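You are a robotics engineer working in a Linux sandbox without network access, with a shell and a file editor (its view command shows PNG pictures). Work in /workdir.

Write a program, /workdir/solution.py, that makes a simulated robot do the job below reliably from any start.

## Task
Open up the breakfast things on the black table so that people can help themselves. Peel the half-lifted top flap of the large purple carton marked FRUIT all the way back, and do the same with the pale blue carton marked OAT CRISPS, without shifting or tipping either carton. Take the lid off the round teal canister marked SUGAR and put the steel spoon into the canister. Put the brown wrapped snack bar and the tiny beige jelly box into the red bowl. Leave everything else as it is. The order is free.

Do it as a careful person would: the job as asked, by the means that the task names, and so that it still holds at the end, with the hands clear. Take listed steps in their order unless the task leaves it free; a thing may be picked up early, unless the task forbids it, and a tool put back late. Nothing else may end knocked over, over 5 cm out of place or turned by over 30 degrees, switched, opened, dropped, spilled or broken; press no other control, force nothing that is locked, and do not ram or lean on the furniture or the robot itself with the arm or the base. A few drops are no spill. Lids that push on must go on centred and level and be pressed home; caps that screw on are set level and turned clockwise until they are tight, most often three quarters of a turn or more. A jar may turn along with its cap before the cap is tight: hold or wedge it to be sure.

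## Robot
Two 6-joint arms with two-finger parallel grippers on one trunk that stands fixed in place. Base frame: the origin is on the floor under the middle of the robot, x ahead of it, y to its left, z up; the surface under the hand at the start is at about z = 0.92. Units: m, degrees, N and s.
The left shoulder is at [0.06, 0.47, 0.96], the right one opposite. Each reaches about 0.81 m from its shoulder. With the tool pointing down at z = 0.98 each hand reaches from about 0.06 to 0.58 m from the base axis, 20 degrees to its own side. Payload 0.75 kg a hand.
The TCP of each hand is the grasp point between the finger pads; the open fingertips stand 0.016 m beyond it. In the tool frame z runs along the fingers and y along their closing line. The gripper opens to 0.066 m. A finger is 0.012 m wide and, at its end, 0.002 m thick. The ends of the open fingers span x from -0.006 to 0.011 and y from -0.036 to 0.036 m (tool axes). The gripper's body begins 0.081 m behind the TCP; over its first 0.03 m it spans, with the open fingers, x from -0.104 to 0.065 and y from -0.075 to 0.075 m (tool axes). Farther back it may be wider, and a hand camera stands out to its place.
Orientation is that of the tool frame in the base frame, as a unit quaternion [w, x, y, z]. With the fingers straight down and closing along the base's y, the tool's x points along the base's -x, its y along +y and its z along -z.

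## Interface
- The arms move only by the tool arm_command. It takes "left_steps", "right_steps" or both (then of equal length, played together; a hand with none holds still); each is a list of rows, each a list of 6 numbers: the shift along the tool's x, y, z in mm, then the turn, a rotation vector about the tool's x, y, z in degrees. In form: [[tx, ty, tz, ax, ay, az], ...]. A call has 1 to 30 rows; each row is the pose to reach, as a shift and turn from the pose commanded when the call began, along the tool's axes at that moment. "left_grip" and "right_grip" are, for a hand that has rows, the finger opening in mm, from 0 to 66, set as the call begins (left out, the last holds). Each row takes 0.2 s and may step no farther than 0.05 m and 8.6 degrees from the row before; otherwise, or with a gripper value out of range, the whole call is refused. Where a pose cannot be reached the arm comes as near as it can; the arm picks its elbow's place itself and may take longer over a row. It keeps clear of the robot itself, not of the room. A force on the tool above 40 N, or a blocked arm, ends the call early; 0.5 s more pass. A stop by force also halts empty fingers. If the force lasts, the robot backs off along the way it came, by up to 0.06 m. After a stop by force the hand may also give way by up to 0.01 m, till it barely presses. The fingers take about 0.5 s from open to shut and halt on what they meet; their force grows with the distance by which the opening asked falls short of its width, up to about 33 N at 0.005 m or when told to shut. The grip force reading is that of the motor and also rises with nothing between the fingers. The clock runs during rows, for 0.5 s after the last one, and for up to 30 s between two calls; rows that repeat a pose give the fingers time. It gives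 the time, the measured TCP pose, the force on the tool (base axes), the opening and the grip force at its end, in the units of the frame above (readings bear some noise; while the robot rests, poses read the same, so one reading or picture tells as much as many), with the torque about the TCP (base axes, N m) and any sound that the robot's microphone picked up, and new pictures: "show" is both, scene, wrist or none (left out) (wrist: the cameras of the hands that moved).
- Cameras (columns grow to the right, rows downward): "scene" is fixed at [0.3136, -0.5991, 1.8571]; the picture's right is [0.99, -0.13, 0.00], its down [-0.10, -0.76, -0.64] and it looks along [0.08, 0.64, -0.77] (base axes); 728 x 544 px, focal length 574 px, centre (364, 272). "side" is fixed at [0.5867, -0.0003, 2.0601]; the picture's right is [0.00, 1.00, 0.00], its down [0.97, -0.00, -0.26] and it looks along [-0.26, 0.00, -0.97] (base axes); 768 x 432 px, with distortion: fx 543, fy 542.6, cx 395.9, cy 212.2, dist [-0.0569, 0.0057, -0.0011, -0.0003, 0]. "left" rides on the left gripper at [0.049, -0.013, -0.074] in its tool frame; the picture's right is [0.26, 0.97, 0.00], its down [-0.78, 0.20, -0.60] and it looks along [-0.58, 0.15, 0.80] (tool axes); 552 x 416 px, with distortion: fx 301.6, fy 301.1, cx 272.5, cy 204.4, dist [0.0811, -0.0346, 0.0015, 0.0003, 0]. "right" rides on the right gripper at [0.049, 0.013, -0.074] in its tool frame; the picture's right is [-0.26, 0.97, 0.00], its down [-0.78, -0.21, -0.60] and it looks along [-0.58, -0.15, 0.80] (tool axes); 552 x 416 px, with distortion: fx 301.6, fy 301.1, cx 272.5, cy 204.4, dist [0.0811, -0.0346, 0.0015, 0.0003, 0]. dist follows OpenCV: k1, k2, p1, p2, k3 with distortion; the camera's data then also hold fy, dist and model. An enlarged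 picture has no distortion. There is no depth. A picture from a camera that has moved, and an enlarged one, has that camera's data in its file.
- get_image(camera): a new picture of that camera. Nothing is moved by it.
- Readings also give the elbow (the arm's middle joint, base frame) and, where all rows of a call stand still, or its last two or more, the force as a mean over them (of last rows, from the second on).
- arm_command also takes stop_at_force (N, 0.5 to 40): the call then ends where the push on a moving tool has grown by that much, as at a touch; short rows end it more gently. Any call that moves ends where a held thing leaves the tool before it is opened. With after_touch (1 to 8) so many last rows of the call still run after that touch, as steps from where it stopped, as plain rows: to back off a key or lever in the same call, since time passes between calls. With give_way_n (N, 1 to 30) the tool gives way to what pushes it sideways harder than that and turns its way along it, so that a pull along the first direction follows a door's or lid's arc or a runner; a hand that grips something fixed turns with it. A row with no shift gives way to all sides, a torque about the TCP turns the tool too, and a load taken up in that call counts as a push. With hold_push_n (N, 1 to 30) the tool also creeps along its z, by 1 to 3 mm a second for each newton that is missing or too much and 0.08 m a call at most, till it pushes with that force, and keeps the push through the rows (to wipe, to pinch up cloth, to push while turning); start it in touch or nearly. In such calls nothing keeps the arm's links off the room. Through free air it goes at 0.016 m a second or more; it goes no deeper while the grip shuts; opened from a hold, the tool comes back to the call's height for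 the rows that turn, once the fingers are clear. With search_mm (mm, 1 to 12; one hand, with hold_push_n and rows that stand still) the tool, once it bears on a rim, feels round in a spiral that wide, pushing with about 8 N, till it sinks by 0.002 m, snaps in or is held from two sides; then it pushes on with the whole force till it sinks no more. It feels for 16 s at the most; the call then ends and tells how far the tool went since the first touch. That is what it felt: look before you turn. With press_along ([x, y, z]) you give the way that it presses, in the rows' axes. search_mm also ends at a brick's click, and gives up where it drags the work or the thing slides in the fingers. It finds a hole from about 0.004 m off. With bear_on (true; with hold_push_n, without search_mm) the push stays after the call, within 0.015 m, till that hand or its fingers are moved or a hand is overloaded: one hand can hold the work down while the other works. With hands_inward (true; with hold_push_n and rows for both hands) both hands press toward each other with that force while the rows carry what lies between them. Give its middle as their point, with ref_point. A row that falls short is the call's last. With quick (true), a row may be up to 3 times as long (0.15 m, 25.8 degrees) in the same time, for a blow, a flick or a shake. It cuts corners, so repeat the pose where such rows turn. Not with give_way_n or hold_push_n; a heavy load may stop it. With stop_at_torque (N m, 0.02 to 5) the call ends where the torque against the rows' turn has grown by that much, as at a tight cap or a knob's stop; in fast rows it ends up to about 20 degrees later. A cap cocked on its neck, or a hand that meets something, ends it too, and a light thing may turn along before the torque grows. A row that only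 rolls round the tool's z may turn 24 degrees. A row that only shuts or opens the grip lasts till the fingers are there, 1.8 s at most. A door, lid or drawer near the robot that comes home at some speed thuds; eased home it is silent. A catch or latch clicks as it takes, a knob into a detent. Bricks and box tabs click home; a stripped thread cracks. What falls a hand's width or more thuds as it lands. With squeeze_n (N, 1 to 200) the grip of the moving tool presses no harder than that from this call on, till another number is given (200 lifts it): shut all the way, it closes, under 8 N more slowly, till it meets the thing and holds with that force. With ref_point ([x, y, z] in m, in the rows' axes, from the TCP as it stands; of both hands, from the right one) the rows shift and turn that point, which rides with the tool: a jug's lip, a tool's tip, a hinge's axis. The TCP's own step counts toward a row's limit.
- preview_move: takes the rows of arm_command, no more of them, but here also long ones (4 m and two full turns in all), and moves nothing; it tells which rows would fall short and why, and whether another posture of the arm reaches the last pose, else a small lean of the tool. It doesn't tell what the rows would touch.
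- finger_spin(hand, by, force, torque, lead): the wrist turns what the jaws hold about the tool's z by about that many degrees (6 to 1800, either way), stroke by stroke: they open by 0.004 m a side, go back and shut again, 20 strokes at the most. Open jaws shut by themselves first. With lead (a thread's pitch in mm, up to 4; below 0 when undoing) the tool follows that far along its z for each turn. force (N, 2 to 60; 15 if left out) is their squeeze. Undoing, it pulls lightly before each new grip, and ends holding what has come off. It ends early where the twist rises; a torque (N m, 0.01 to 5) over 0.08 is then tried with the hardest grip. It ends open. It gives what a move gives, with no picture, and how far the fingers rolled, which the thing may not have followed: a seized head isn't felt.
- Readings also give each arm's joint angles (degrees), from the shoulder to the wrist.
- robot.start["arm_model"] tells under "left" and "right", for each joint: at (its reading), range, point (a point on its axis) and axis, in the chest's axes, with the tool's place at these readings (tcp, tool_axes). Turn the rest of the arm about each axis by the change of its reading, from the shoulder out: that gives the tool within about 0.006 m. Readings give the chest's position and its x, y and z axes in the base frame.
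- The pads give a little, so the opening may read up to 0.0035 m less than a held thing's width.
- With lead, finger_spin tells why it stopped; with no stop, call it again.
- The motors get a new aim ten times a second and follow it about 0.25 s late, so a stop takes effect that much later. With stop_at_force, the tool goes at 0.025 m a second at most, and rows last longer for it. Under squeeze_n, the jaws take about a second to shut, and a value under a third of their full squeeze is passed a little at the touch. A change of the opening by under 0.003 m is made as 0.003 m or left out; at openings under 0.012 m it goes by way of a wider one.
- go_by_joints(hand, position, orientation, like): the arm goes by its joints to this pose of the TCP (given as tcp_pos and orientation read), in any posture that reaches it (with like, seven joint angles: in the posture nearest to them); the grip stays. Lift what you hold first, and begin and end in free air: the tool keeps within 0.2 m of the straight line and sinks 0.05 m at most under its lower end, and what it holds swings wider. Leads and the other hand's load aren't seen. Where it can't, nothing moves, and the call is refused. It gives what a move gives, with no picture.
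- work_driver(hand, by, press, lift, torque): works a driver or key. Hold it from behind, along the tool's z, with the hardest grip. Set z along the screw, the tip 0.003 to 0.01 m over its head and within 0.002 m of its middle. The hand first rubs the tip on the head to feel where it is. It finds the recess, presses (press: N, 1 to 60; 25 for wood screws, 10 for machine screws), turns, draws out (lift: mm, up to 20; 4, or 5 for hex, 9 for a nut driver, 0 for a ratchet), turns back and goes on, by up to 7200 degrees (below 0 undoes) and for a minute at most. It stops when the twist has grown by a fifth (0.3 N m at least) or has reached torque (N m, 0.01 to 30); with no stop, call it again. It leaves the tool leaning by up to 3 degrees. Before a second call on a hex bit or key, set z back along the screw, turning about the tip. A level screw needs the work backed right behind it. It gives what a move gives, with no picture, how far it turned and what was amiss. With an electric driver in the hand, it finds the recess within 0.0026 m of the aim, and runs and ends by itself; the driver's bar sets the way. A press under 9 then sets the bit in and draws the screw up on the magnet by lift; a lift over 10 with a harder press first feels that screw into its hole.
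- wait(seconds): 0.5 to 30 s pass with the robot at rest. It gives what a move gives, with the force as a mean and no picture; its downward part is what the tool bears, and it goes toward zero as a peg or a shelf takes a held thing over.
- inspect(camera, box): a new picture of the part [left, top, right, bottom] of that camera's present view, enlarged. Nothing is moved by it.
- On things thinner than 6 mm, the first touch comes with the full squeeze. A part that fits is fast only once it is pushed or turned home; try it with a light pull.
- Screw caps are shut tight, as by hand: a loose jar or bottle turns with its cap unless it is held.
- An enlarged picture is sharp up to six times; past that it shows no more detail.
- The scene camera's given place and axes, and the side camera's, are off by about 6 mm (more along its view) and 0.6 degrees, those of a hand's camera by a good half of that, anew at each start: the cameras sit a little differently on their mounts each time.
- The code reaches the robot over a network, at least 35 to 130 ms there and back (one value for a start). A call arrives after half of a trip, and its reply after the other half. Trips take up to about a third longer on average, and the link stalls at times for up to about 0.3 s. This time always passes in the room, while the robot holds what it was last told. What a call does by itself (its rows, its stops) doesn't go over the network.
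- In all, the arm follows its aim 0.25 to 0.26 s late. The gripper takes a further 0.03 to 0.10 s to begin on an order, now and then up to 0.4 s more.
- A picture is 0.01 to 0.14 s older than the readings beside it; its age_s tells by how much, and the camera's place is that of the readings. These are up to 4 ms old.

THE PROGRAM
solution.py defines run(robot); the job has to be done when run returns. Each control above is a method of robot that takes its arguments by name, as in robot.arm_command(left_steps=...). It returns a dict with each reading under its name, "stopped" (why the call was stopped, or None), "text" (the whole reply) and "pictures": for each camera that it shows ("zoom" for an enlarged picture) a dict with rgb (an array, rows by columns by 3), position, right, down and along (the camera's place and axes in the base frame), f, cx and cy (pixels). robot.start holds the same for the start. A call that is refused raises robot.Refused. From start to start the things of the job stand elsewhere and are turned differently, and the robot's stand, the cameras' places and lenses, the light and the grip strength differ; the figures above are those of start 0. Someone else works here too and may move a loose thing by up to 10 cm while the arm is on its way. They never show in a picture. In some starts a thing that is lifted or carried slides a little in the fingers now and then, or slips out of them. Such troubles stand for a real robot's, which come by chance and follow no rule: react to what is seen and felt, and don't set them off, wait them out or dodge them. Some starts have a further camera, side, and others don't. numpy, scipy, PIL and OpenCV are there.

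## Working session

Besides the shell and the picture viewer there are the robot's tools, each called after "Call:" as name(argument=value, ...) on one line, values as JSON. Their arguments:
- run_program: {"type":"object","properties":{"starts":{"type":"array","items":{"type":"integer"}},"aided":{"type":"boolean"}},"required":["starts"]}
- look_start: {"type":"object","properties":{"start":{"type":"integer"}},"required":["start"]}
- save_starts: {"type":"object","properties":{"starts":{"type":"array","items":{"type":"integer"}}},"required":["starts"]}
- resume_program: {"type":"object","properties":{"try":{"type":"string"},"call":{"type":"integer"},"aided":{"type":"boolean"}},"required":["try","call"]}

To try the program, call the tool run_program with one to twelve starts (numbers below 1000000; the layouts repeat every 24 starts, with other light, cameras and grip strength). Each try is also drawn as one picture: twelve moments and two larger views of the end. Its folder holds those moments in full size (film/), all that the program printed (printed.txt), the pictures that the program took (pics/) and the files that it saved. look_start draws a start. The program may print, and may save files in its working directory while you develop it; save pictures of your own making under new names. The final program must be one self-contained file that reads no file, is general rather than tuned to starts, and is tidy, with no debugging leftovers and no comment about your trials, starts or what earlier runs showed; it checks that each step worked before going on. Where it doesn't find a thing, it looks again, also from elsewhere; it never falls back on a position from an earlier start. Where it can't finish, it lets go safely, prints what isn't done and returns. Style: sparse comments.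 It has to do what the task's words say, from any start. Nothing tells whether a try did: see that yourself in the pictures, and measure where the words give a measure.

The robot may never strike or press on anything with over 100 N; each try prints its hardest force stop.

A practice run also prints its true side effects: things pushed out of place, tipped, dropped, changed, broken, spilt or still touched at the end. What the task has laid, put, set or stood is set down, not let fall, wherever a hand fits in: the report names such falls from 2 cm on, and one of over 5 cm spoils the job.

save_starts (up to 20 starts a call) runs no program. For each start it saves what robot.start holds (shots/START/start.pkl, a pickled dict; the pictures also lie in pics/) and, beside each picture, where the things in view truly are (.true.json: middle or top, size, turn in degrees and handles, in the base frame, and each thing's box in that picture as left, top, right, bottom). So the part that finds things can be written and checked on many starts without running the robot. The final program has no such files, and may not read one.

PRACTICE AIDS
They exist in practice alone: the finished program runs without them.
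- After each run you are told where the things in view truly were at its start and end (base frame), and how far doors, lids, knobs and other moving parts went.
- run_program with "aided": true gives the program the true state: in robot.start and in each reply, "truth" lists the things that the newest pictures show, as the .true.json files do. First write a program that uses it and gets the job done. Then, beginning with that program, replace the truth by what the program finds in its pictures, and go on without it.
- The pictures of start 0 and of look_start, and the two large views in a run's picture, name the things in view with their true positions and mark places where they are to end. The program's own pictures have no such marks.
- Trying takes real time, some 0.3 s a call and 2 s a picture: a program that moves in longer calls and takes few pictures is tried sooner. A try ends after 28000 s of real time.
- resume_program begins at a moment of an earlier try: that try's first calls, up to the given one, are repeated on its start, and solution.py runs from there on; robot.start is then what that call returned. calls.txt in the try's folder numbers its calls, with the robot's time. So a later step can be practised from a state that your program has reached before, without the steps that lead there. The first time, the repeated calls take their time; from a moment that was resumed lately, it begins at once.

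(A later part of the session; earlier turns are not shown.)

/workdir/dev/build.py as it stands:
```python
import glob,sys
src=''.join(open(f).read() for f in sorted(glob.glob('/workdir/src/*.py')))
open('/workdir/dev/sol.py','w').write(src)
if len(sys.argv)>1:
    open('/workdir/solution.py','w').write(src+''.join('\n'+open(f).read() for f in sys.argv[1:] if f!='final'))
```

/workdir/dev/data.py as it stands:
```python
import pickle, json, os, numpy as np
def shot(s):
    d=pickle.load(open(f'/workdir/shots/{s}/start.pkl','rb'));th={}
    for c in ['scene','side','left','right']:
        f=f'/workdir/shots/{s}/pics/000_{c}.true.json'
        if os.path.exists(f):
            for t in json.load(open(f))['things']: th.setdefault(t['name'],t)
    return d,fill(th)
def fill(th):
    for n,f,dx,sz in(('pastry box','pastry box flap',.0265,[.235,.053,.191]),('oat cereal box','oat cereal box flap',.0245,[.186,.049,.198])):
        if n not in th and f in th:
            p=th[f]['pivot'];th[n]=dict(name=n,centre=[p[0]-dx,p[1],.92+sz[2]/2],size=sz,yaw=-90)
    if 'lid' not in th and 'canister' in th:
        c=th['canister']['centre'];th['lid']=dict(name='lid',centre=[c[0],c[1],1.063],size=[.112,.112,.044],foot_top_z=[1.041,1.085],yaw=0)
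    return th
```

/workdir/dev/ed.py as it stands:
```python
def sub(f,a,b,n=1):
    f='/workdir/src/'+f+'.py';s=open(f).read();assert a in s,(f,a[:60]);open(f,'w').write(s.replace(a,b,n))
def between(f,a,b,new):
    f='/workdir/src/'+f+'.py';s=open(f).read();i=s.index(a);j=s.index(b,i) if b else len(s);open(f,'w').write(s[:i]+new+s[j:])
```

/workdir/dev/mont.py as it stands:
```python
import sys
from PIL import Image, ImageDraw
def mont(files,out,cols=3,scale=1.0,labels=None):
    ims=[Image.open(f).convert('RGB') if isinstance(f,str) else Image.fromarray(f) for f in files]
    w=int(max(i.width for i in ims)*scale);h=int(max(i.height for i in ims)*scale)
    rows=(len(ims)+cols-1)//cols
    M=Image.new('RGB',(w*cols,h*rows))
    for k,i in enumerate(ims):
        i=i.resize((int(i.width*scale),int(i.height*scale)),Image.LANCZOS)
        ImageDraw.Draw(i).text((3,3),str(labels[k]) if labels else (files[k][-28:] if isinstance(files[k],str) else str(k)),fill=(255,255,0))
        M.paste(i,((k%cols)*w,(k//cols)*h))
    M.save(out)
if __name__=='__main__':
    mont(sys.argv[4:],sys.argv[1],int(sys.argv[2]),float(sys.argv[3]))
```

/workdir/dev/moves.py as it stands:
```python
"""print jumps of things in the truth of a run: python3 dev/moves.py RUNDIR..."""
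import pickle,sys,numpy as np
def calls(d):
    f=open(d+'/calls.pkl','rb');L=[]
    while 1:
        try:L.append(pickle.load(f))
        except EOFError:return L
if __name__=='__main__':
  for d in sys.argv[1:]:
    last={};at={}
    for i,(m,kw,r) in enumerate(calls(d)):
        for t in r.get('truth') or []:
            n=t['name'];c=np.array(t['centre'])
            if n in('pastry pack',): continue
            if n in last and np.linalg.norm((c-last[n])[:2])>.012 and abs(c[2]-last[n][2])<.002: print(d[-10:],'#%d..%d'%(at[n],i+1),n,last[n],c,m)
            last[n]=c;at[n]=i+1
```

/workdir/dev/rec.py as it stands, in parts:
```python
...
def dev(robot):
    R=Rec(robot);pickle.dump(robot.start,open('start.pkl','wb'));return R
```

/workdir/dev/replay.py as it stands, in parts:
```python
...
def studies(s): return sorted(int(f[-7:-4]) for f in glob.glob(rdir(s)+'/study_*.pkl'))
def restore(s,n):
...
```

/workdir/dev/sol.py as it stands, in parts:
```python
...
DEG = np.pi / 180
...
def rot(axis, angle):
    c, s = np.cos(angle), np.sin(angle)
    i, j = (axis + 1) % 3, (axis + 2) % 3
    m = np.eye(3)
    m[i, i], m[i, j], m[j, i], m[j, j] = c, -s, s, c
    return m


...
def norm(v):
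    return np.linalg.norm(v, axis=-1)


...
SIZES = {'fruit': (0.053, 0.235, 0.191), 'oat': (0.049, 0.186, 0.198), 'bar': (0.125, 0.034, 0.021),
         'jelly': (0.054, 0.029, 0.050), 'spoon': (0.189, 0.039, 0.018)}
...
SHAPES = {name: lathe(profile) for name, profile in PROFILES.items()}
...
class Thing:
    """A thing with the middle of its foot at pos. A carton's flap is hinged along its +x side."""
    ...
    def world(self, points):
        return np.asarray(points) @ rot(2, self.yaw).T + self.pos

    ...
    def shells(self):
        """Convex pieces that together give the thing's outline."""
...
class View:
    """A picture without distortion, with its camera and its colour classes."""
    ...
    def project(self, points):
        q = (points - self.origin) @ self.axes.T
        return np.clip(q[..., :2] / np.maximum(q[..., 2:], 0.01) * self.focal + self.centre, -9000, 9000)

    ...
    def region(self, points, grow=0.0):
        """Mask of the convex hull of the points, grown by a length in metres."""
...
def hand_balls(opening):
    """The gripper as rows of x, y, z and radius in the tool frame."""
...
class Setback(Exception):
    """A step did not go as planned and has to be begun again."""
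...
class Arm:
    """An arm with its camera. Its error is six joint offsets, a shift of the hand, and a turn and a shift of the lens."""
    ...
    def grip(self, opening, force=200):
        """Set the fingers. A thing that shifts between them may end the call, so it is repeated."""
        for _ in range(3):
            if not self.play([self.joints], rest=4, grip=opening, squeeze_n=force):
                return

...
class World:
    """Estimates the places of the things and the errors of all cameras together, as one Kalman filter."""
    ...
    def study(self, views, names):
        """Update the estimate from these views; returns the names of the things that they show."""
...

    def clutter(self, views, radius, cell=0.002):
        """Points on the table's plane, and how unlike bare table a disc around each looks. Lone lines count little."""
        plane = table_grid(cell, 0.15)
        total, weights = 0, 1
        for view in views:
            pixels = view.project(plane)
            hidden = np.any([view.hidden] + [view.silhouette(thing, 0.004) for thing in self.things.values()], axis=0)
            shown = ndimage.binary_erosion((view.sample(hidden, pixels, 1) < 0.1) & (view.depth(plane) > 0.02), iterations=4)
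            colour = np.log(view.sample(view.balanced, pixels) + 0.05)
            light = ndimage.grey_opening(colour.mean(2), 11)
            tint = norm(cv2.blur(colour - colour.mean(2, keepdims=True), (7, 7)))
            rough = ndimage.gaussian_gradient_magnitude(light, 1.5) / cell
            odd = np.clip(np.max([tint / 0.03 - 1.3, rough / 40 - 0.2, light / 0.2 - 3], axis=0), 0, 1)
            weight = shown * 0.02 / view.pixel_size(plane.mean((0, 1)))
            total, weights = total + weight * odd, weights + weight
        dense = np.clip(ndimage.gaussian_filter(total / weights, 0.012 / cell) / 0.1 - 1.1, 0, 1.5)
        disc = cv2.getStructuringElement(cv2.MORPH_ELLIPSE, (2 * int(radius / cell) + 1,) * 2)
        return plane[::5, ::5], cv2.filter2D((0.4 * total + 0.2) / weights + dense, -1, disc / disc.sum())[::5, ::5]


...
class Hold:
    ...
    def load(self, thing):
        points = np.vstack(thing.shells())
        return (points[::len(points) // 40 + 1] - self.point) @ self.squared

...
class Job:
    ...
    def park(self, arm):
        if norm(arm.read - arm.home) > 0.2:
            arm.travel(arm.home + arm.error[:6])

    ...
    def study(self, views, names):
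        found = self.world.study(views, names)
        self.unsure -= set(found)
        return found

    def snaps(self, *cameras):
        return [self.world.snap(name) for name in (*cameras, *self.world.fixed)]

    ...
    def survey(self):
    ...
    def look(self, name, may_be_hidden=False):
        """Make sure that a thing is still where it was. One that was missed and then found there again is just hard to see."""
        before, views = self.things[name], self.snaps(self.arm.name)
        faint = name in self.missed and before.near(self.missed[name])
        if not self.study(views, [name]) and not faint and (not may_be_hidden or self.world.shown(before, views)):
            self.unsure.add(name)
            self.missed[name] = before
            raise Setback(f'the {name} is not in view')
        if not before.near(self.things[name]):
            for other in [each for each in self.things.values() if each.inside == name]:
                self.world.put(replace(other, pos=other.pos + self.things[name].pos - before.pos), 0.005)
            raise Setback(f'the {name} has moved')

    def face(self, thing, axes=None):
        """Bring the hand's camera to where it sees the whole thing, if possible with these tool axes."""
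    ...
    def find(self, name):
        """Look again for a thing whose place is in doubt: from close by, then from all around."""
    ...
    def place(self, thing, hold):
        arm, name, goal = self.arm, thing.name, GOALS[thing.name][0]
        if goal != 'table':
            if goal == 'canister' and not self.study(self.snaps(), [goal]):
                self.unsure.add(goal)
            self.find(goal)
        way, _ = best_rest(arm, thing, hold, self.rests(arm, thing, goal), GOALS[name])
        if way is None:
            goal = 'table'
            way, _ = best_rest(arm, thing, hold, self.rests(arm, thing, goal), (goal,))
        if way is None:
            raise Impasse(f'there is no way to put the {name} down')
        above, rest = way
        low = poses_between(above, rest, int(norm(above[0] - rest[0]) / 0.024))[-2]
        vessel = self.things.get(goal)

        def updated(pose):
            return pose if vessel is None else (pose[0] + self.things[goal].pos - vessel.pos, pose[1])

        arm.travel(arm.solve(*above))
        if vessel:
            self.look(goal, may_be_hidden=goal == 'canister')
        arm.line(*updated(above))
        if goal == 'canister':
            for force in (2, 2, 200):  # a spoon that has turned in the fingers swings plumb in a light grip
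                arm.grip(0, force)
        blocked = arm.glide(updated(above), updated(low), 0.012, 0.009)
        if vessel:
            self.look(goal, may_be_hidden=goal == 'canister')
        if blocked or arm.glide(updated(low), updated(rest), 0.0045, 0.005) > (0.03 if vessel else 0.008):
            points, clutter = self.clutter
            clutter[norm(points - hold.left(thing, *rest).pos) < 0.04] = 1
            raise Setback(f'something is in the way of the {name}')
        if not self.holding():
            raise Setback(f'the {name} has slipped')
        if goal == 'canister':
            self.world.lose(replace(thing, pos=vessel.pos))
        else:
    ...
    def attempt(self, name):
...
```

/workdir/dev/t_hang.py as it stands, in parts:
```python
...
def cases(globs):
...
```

View /workdir/view/m.png

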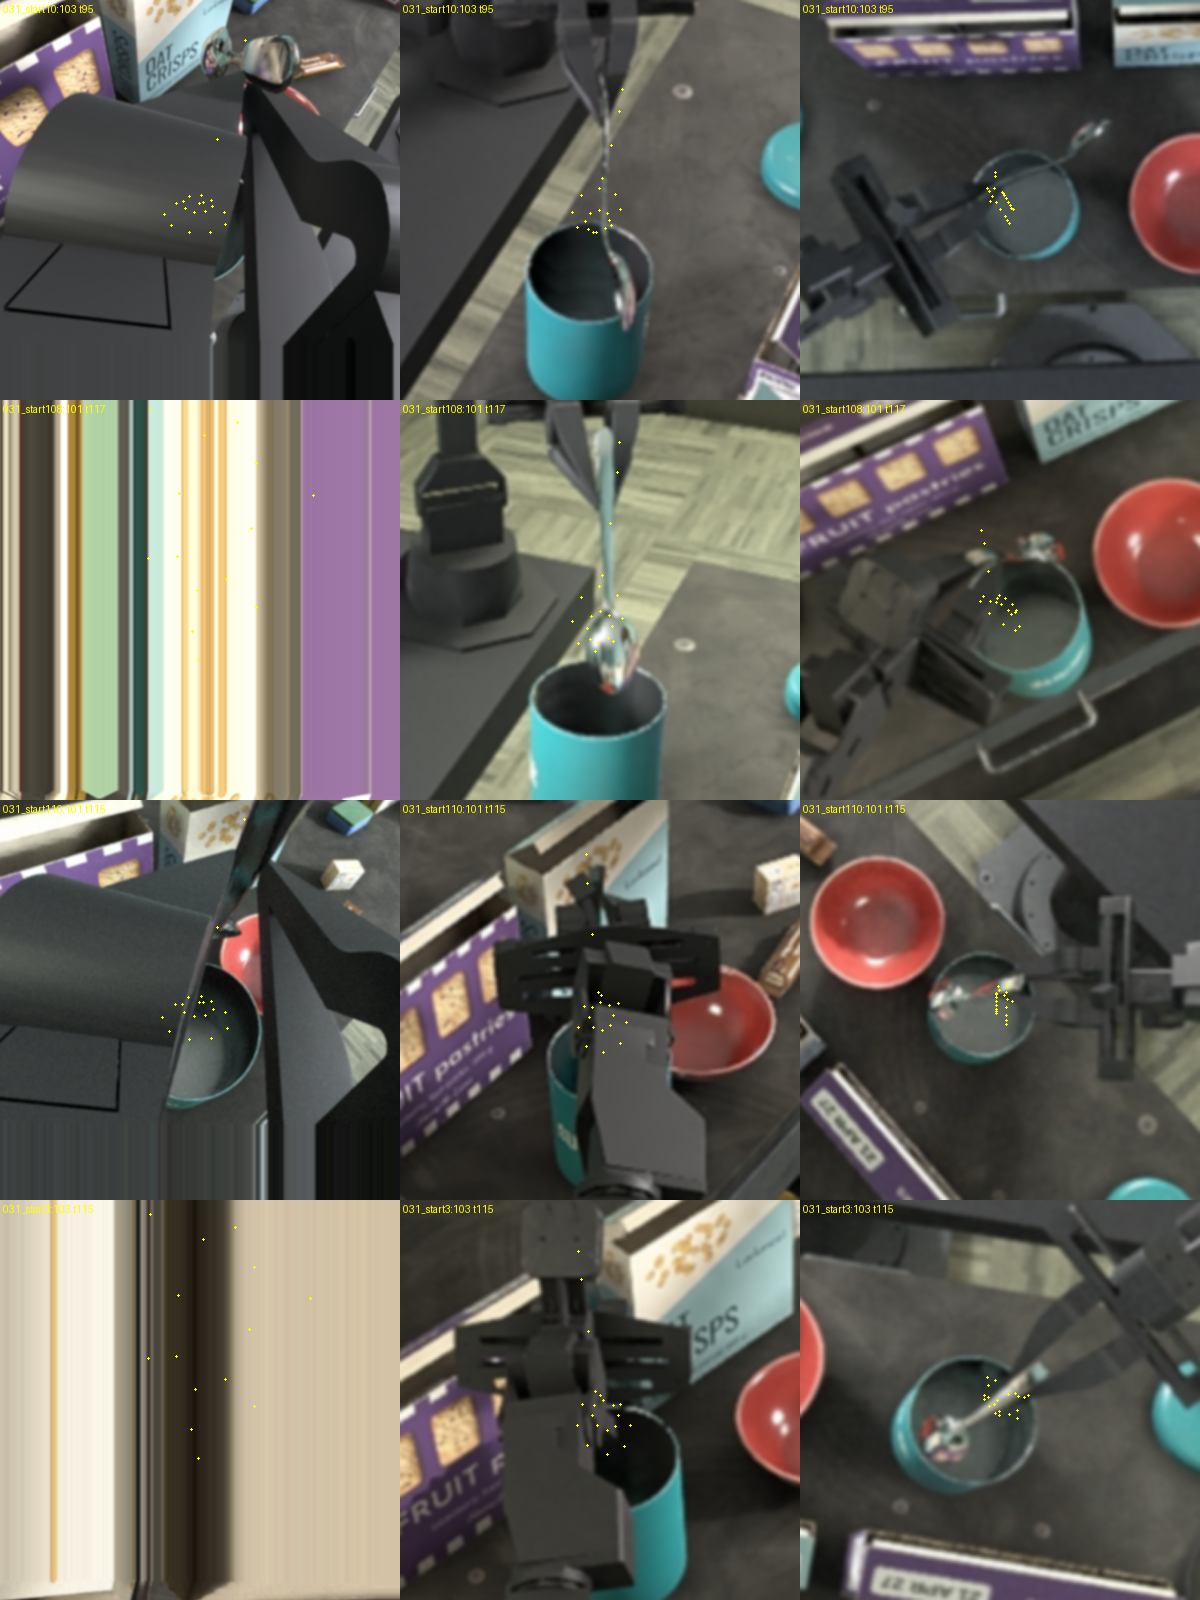

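```bash
cd /workdir
for d in runs/*_start*; do if [ -d $d/pics ]; then n=$(ls $d/pics | grep -c side); [ $n = 0 ] && echo -n "$d "; fi; done; echo; ls shots/*/pics | grep -c side.png
cat > dev/t_hang2.py <<'E'
"""cache: hanging spoon cases -> dev/hang.pkl"""
import sys,glob;sys.path.insert(0,'/workdir/dev')
from t_hang import *
out=[]
for d,p,n,h in cases(sys.argv[1:]):
    replay.rdir=lambda s:d
    try:
        J,views,names,truth=restore(0,n);J.world.study(views,names);arm=J.arms[h];pos,axes=arm.pose
        g=None
        for m in studies(0):
            if m>=p: break
            st,raws,nm,_=pickle.load(open(d+'/study_%03d.pkl'%m,'rb'))
            if all(r[0] in('scene','side') for r in raws) and all(a[2] is None for a in raws[0][2].values()): g=m
        B=[[v for v in restore(0,m)[1] if v.camera.name in('scene','side')] for m in (p,g or p)]
    except Exception as e: print(d,e);continue
    pack=lambda v:dict(rgb=np.uint8(v.rgb+.5),hidden=np.packbits(v.hidden),origin=v.origin,axes=v.axes,focal=v.focal,centre=v.centre,name=v.camera.name)
    out.append(dict(d=d[5:],n=n,pos=pos,axes=axes,load=arm.load,opening=arm.opening,T=truth['spoon'],now=[pack(v) for v in views[1:]],B=[[pack(v) for v in b] for b in B]))
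pickle.dump(out,open('dev/hang.pkl','wb'));print(len(out))
E
OMP_NUM_THREADS=1 timeout 560 python3 dev/t_hang2.py '02[1-9]_*' '03*'; ls -la dev/hang.pkl; df -h /workdir | tail -1
```

```text
runs/019_start5 runs/026_start72 runs/027_start72 
24
30
-rw-r--r-- 1 agent agent 198569129 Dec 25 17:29 dev/hang.pkl
/dev/vda        252G   12G   70G  15% /
```

```bash
cd /workdir && cat > dev/t_hang3.py <<'E'
import sys;sys.path.insert(0,'/workdir/dev')
from wv import *
C=pickle.load(open('dev/hang.pkl','rb'))
def mk(p):
    v=View.__new__(View);v.origin,v.axes,v.focal,v.centre=p['origin'],p['axes'],p['focal'],p['centre'];v.shape=p['rgb'].shape[:2]
    v.hidden=np.unpackbits(p['hidden'])[:v.shape[0]*v.shape[1]].reshape(v.shape)>0;v.rgb=np.float32(p['rgb']);v.tone=np.sqrt(v.rgb);v.name=p['name'];return v
full=np.vstack(Thing('spoon',np.zeros(3),size=SIZES['spoon']).shells())
ims=[];lab=[]
A=np.arange(-60,61,4)
for c in C:
    P=full[::len(full)//40+1];L=c['load']
    R_=Rotation.align_vectors(L-L.mean(0),P-P.mean(0))[0].as_matrix();t=L.mean(0)-R_@P.mean(0)
    tool=lambda pts:pts@R_.T+t
    grasp=tool(np.array([-.05,0,.0055]))
    def pts(shape,a): return ((tool(shape)-grasp)@rot(1,a*DEG).T+grasp)@c['axes'].T+c['pos']
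    tc=np.array(c['T']['centre']);ta=A[np.argmin([norm(pts(np.array([[0,0,.009]]),a)[0]-tc) for a in A])]
    line='%-14s o%4.1f t%3d true%4d |'%(c['d'],c['opening']*1e3,c['T'].get('tilt',0),ta);tot=0
    for p,b in zip(c['now'],c['B'][int(sys.argv[1])]):
        v,w=mk(p),mk(b)
        hand=hand_balls(c['opening']);v2=copy(v)
        d=v.tone-w.tone
        ch=norm(d-cv2.blur(d,(21,21))*0)
        fine=np.abs(cv2.GaussianBlur(v.tone,(0,0),.8)-cv2.GaussianBlur(v.tone,(0,0),2.5)-cv2.GaussianBlur(w.tone,(0,0),.8)+cv2.GaussianBlur(w.tone,(0,0),2.5))
        ev=np.clip(norm(fine)/0.5,0,1) if sys.argv[2]=='f' else np.clip(ch/2.0,0,1)
        ok=~(v.hidden|w.hidden);S=[]
        for a in A:
            inside=v.region(pts(SHAPES['scoop'],a),.002);ring=v.region(pts(SHAPES['scoop'],a),.02)&~v.region(pts(SHAPES['scoop'],a),.008)
            S.append((ev[inside&ok].sum()/max(inside.sum(),1)-ev[ring&ok].mean()*(inside&ok).sum()/max(inside.sum(),1)) if (ring&ok).any() else 0)
        S=np.array(S);tot=tot+S;line+=' %s %4d %.2f (%.2f)'%(v.name[:2],A[S.argmax()],S.max(),S[abs(A)<=8].max())
        if len(sys.argv)>3 and c['d'] in sys.argv[3:]:
            cc=v.project(pts(SHAPES['scoop'],0)).mean(0);im=np.uint8(np.dstack([ev*255,ev*255*ok,ev*255*ok+60*~ok]).clip(0,255))
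            for I in (im,p['rgb']): ims.append(cv2.resize(cv2.getRectSubPix(I,(160,160),tuple(map(float,cc))),(300,300)));lab.append(c['d'])
    print(line,'|| %4d %.2f (%.2f)'%(A[tot.argmax()],tot.max(),tot[abs(A)<=8].max()))
if ims: mont(ims,'view/m.png',4,1,lab)
E
OMP_NUM_THREADS=1 python3 dev/t_hang3.py 1 f 031_start108 031_start110 031_start3 031_start10
```

```text
021_start11    o10.0 t 88 true   0 | sc  -40 0.00 (0.00) si  -24 0.12 (0.01) ||  -24 0.12 (0.01)
021_start12    o 9.9 t 87 true  -4 | sc  -36 0.10 (0.03) si  -12 0.13 (0.03) ||  -12 0.17 (0.07)
021_start13    o10.1 t 86 true  -4 | sc   -8 0.06 (0.06) si   16 0.16 (0.00) ||   16 0.10 (0.06)
021_start15    o10.1 t 86 true   0 | sc   16 0.01 (0.00) si   12 0.06 (0.02) ||   16 0.07 (0.02)
021_start16    o10.0 t 85 true   0 | sc  -48 0.11 (0.02) si  -28 0.11 (0.00) ||  -44 0.10 (0.02)
021_start21    o 9.9 t 86 true   4 | sc    8 0.02 (0.02) si   28 0.20 (0.06) ||   28 0.17 (0.08)
022_start17    o10.3 t 90 true  -4 | sc  -24 0.07 (0.04) si   -8 0.25 (0.25) ||   -8 0.29 (0.29)
022_start18    o 9.8 t 86 true   0 | sc   16 0.06 (0.03) si  -16 0.13 (0.03) ||  -16 0.15 (0.04)
022_start19    o 9.6 t 93 true  -4 | sc   -8 0.27 (0.27) si  -44 0.04 (0.00) ||   -8 0.27 (0.27)
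022_start23    o10.1 t 86 true   4 | sc   28 0.13 (0.04) si  -20 0.14 (0.00) ||  -20 0.19 (0.01)
022_start24    o 1.4 t 99 true  20 | sc   20 0.17 (0.02) si   20 0.31 (0.04) ||   20 0.48 (0.06)
022_start25    o10.1 t 95 true  -8 | sc  -12 0.53 (0.25) si  -12 0.25 (0.11) ||  -12 0.78 (0.36)
022_start27    o 9.9 t 86 true   0 | sc  -52 0.03 (0.00) si   32 0.14 (0.03) ||   32 0.14 (0.03)
022_start44    o10.1 t 86 true   0 | sc   28 0.28 (0.01) si  -28 0.06 (0.00) ||   28 0.28 (0.01)
023_start49    o 9.8 t 86 true   0 | sc  -60 0.00 (0.00) si  -48 0.00 (0.00) ||  -48 0.00 (0.00)
023_start50    o 9.9 t 86 true   4 | sc  -16 0.06 (0.02) si  -28 0.04 (0.00) ||  -28 0.02 (0.00)
023_start52    o 9.5 t 87 true   0 | sc  -48 0.06 (0.01) si    8 0.03 (0.03) ||  -60 0.07 (0.04)
023_start53    o10.3 t 86 true   0 | sc  -60 0.00 (0.00) si   12 0.07 (0.07) ||   12 0.07 (0.07)
023_start54    o 9.8 t 87 true   4 | sc  -20 0.06 (0.05) si    8 0.07 (0.07) ||    8 0.12 (0.12)
023_start55    o10.3 t 97 true  12 | sc   12 0.62 (0.17) si   12 0.33 (0.19) ||   12 0.95 (0.36)
023_start57    o10.2 t 85 true   0 | sc   16 0.24 (0.06) si   24 0.17 (0.00) ||   20 0.24 (0.03)
023_start62    o10.3 t 86 true  -4 | sc   32 0.03 (0.00) si   24 0.19 (0.01) ||   24 0.21 (0.01)
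024_start72    o 9.9 t 87 true   0 | sc   60 0.29 (0.01) ||   60 0.29 (0.01)
024_start75    o 9.5 t 87 true   0 | sc   12 0.18 (0.05) ||   12 0.18 (0.05)
029_start108   o 9.9 t117 true -40 | sc  -52 0.45 (0.05) si  -36 0.58 (0.01) ||  -36 0.92 (0.06)
029_start110   o 9.9 t 90 true   4 | sc  -60 0.00 (0.00) si   32 0.09 (0.01) ||   32 0.09 (0.01)
031_start10    o 1.2 t 95 true  60 | sc   60 0.45 (0.05) si   60 0.42 (0.00) ||   60 0.87 (0.02)
031_start108   o 9.9 t117 true -40 | sc  -32 0.38 (0.09) si  -32 0.66 (0.00) ||  -32 1.04 (0.07)
031_start110   o 9.7 t115 true  36 | sc  -60 0.00 (0.00) si   32 0.57 (0.02) ||   32 0.57 (0.02)
031_start3     o 9.9 t115 true -32 | sc  -56 0.01 (0.00) si  -28 0.59 (0.07) ||  -28 0.59 (0.07)
```

View /workdir/view/m.png

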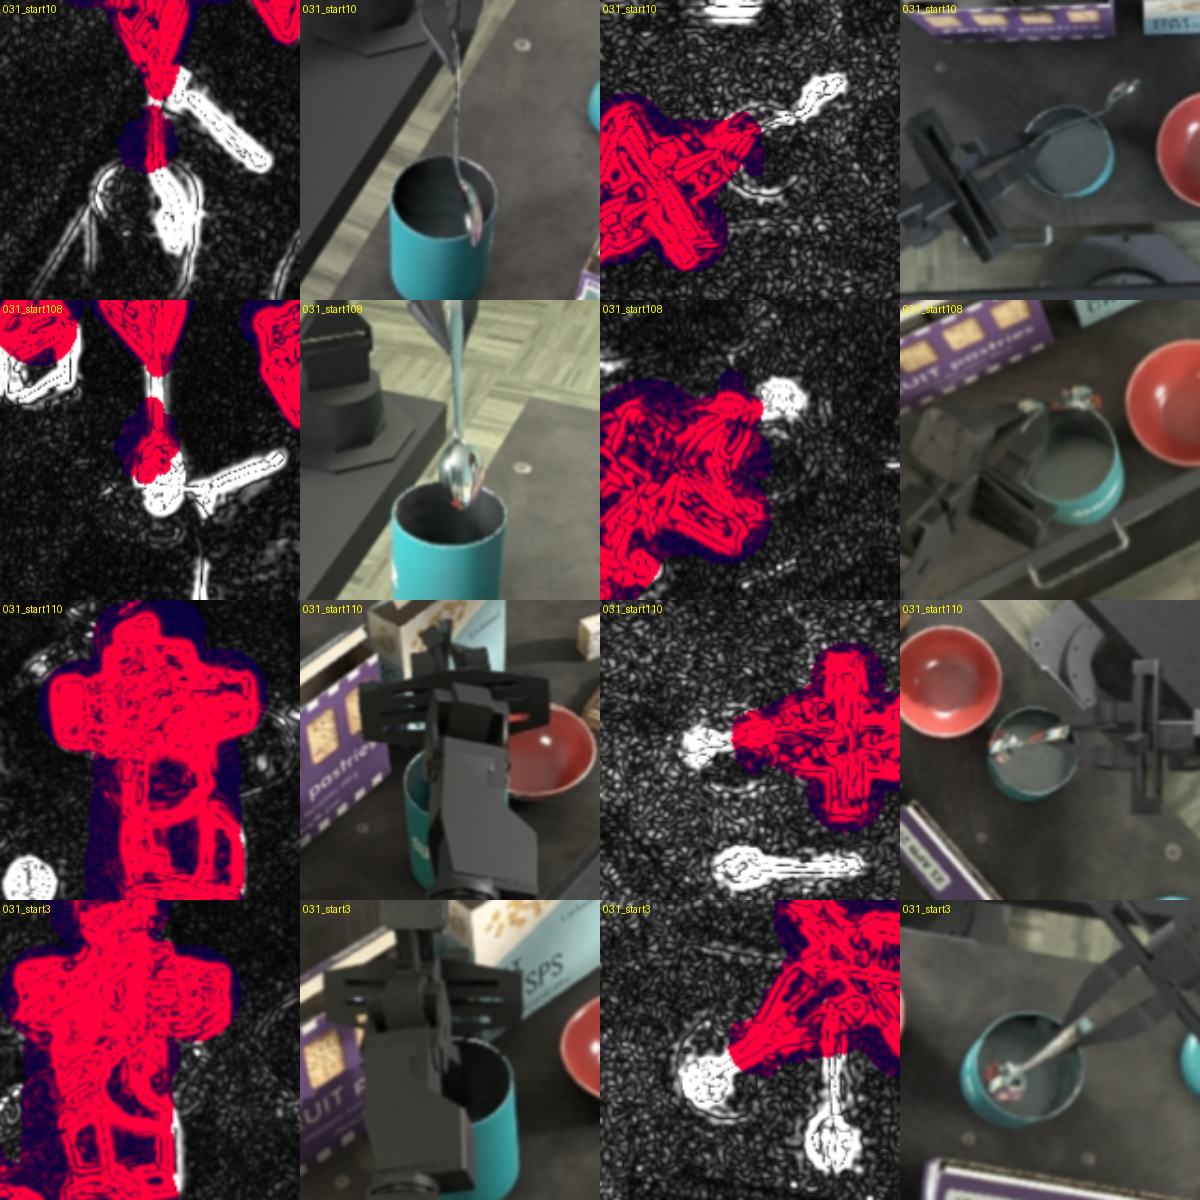

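```bash
cd /workdir && OMP_NUM_THREADS=1 python3 dev/t_hang3.py 0 f | cut -c1-33,34-140 | awk '{print}' | tail -30; cat src/e_kinematics.py
```

```text
021_start11    o10.0 t 88 true   0 | sc  -36 0.00 (0.00) si  -32 0.06 (0.03) ||  -32 0.06 (0.03)
021_start12    o 9.9 t 87 true  -4 | sc   20 0.11 (0.04) si  -12 0.14 (0.07) ||  -12 0.20 (0.11)
021_start13    o10.1 t 86 true  -4 | sc   -8 0.06 (0.06) si   16 0.12 (0.00) ||   16 0.12 (0.06)
021_start15    o10.1 t 86 true   0 | sc   16 0.04 (0.00) si   16 0.19 (0.04) ||   16 0.22 (0.05)
021_start16    o10.0 t 85 true   0 | sc  -48 0.10 (0.02) si  -28 0.10 (0.00) ||  -44 0.10 (0.02)
021_start21    o 9.9 t 86 true   4 | sc   60 0.10 (0.00) si   32 0.31 (0.04) ||   32 0.26 (0.04)
022_start17    o10.3 t 90 true  -4 | sc  -24 0.09 (0.04) si   -8 0.25 (0.25) ||   -8 0.29 (0.29)
022_start18    o 9.8 t 86 true   0 | sc   16 0.05 (0.00) si  -16 0.17 (0.05) ||  -16 0.19 (0.03)
022_start19    o 9.6 t 93 true  -4 | sc  -12 0.30 (0.28) si  -44 0.02 (0.00) ||  -12 0.30 (0.28)
022_start23    o10.1 t 86 true   4 | sc  -48 0.11 (0.02) si  -20 0.13 (0.00) ||  -20 0.17 (0.01)
022_start24    o 1.4 t 99 true  20 | sc   60 0.00 (0.00) si   20 0.36 (0.05) ||   20 0.36 (0.05)
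022_start25    o10.1 t 95 true  -8 | sc  -12 0.55 (0.25) si  -12 0.27 (0.12) ||  -12 0.82 (0.37)
022_start27    o 9.9 t 86 true   0 | sc  -52 0.03 (0.00) si  -20 0.05 (0.03) ||  -20 0.05 (0.03)
022_start44    o10.1 t 86 true   0 | sc  -52 0.06 (0.01) si  -28 0.07 (0.01) ||  -28 0.08 (0.01)
023_start49    o 9.8 t 86 true   0 | sc  -60 0.00 (0.00) si  -52 0.01 (0.00) ||  -52 0.01 (0.00)
023_start50    o 9.9 t 86 true   4 | sc  -12 0.06 (0.03) si  -28 0.04 (0.00) ||  -28 0.05 (0.00)
023_start52    o 9.5 t 87 true   0 | sc  -56 0.07 (0.03) si  -16 0.04 (0.03) ||  -60 0.08 (0.05)
023_start53    o10.3 t 86 true   0 | sc  -60 0.00 (0.00) si   16 0.08 (0.04) ||   16 0.08 (0.04)
023_start54    o 9.8 t 87 true   4 | sc  -20 0.07 (0.04) si    8 0.07 (0.07) ||    8 0.11 (0.11)
023_start55    o10.3 t 97 true  12 | sc   12 0.58 (0.16) si   12 0.31 (0.18) ||   12 0.89 (0.34)
023_start57    o10.2 t 85 true   0 | sc   44 0.07 (0.02) si   24 0.23 (0.00) ||   24 0.26 (0.02)
023_start62    o10.3 t 86 true  -4 | sc   32 0.02 (0.00) si   24 0.13 (0.01) ||   24 0.15 (0.01)
024_start72    o 9.9 t 87 true   0 | sc  -48 0.21 (0.01) ||  -48 0.21 (0.01)
024_start75    o 9.5 t 87 true   0 | sc   40 0.05 (0.00) ||   40 0.05 (0.00)
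029_start108   o 9.9 t117 true -40 | sc  -52 0.29 (0.04) si  -36 0.60 (0.03) ||  -36 0.84 (0.07)
029_start110   o 9.9 t 90 true   4 | sc  -60 0.00 (0.00) si   36 0.14 (0.01) ||   36 0.14 (0.01)
031_start10    o 1.2 t 95 true  60 | sc   60 0.46 (0.04) si   60 0.38 (0.03) ||   60 0.84 (0.02)
031_start108   o 9.9 t117 true -40 | sc  -32 0.33 (0.09) si  -32 0.69 (0.00) ||  -32 1.02 (0.07)
031_start110   o 9.7 t115 true  36 | sc  -60 0.00 (0.00) si   32 0.58 (0.00) ||   32 0.58 (0.00)
031_start3     o 9.9 t115 true -32 | sc  -56 0.01 (0.00) si  -28 0.60 (0.07) ||  -28 0.60 (0.07)


# ---------------------------------------------------------------- the arms

UPPER_ARM, FOREARM, HAND = 0.3059, 0.300, 0.1998
JOINT_RANGE = np.array([[-170, -85, 22, -160, 14, -168], [170, 77, 150, 160, 121, 168]]) * DEG
WIDE, TIP_X, TIP_Z = 0.066, 0.0032, 0.016


def pointing(azimuth, pitch, roll=0.0):
    """Tool axes that point along an azimuth and below the level by a pitch."""
    return rot(2, azimuth) @ rot(1, np.pi / 2 + pitch) @ rot(2, roll)


def poses_between(start, end, steps):
    spin = turn_vector(end[1] @ start[1].T)
    return [(start[0] + share * (end[0] - start[0]), turn(share * spin) @ start[1]) for share in np.linspace(0, 1, steps + 1)]


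def forward(shoulder, q):
    """TCP, tool axes, elbow and wrist at these joint angles."""
    upper, fore = rot(2, q[0]) @ rot(1, q[1]), rot(2, q[0]) @ rot(1, q[1] + q[2])
    axes = fore @ rot(2, q[3]) @ rot(1, q[4]) @ rot(2, q[5])
    elbow = shoulder + UPPER_ARM * upper[:, 2]
    wrist = elbow + FOREARM * fore[:, 2]
    return wrist + HAND * axes[:, 2], axes, elbow, wrist


def inverse(shoulder, pos, axes):
    v = pos - HAND * axes[:, 2] - shoulder
    bend = np.arccos(np.clip((v @ v - UPPER_ARM ** 2 - FOREARM ** 2) / (2 * UPPER_ARM * FOREARM), -1, 1))
    waist = np.arctan2(v[1], v[0])
    lean = np.arctan2(norm(v[:2]), v[2]) - np.arctan2(FOREARM * np.sin(bend), UPPER_ARM + FOREARM * np.cos(bend))
    m = (rot(2, waist) @ rot(1, lean + bend)).T @ axes
    return np.array([waist, lean, bend, np.arctan2(m[1, 2], m[0, 2]), np.arccos(np.clip(m[2, 2], -1, 1)),
                     np.arctan2(m[2, 1], -m[2, 0])])


def finger(opening, side, depths=np.arange(7) * 0.012):
    """Points along the four long edges of one finger, in the tool frame, by their depth behind its tip."""
    return np.array([[TIP_X + sign * (0.0048 + flare * d), side * (opening / 2 + y + splay * d), TIP_Z - d]
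                     for d in depths for sign in (-1, 1) for flare, y, splay in ((0.348, 0, 0.094), (0.21, 0.0027, 0.41))])


def hand_balls(opening):
    """The gripper as rows of x, y, z and radius in the tool frame."""
    fingers = np.vstack([finger(opening, -1), finger(opening, 1)])
    body = [[0, y, -0.085, 0.026] for y in (-0.055, -0.028, 0, 0.028, 0.055)]
    body += [[0.053, y, -0.084, 0.018] for y in (-0.015, 0.015)]
    body += [[0.035, 0, -0.105, 0.022], [-0.008, 0, -0.118, 0.035], [-0.05, 0, -0.125, 0.02],
             [-0.088, 0, -0.118, 0.034], [0, 0, -0.16, 0.032], [0, 0, -0.2, 0.038]]
    return np.vstack([np.c_[fingers, np.zeros(len(fingers))], body])
```

```bash
cd /workdir && cat > /tmp/e.py <<'E'
import sys;sys.path.insert(0,'/workdir/dev')
from ed import *
sub('g_world','''    def clutter(self, views''','''    def spoon_turn(self, arm, hold, before, after):
        """How far the held spoon has turned between the fingers. Its scoop is a spot that differs between earlier and later views."""
        (pos, axes), angles = arm.pose, np.arange(-80, 81, 4) * DEG
        scores = np.zeros(len(angles))
        for old, view in zip(before, after):
            sharp, soft = (cv2.GaussianBlur(view.tone - old.tone, (0, 0), blur) for blur in (0.8, 2.5))
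            change, shown = np.minimum(2 * norm(sharp - soft), 1), ~(view.hidden | old.hidden)
            for k, angle in enumerate(angles):
                scoop = pos + (SHAPES['scoop'] - hold.point) @ hold.squared @ rot(1, angle) @ axes.T
                inside, around = view.region(scoop, 0.002), view.region(scoop, 0.02) & ~view.region(scoop, 0.008) & shown
                if inside.any() and around.any():
                    scores[k] += (change[inside & shown] - change[around].mean()).sum() / inside.sum()
        return angles[scores.argmax()] if scores.max() > 0.42 else 0.0

    def clutter(self, views''')
sub('i_job','''            raise Setback(f'the {name} has moved')
''','''            raise Setback(f'the {name} has moved')
        return views
''')
sub('i_job','''        if goal != 'table':
            if goal == 'canister' and not self.study(self.snaps(), [goal]):
                self.unsure.add(goal)
            self.find(goal)
''','''        before = self.snaps() if goal == 'canister' else []
        if before and not self.study(before, [goal]):
            self.unsure.add(goal)
        if goal != 'table':
            self.find(goal)
''')
sub('i_job','''        if vessel:
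            self.look(goal, may_be_hidden=goal == 'canister')
        arm.line(*updated(above))
        if goal == 'canister':
            for force in (2, 2, 200):  # a spoon that has turned in the fingers swings plumb in a light grip
                arm.grip(0, force)
''','''        if vessel:
            views = self.look(goal, may_be_hidden=goal == 'canister')
            angle = self.world.spoon_turn(arm, hold, before, views[1:])
            if abs(angle) > 14 * DEG:
                hold = replace(hold, squared=hold.squared @ rot(1, angle))
                self.held, arm.load = (thing, hold), hold.load(thing)
                raise Setback('the spoon has turned in the fingers')
        arm.line(*updated(above))
''')
sub('i_job',"(0.03 if vessel else 0.008)","(0.03 if vessel or name == 'spoon' else 0.008)")
E
python3 /tmp/e.py && python3 dev/build.py final && OMP_NUM_THREADS=1 python3 dev/dry.py 2>&1 | awk '{print $NF}' | sort | uniq -c
cat > dev/e15.py <<'E'
def run(robot):
    """dev: lid and spoon only; the spoon is lifted in a weak grip, so that it pivots"""
    R=dev(robot);J=Job(R);line,grip,st=Arm.line,Arm.grip,World.spoon_turn
    def tl(): T=R.truth['spoon'];return 't%d y%d %s'%(T.get('tilt',0),T['yaw'],T['centre'])
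    def weak(arm,*a,**k):
        w=J.held and J.held[0].name=='spoon' and k.get('stride')==0.015
        if w: grip(arm,0,5)
        line(arm,*a,**k)
        if w: grip(arm,0,200);print('lifted',tl(),arm.opening)
    def s(*a):
        r=st(*a);print(' turn',round(r/DEG),tl());return r
    Arm.line,World.spoon_turn=weak,s
    J.survey();J.attempt('lid');J.attempt('spoon');print(J.spoon_in);J.park(J.arm)
E
python3 dev/build.py dev/rec.py dev/e15.py
```

```text
     24 done.
```

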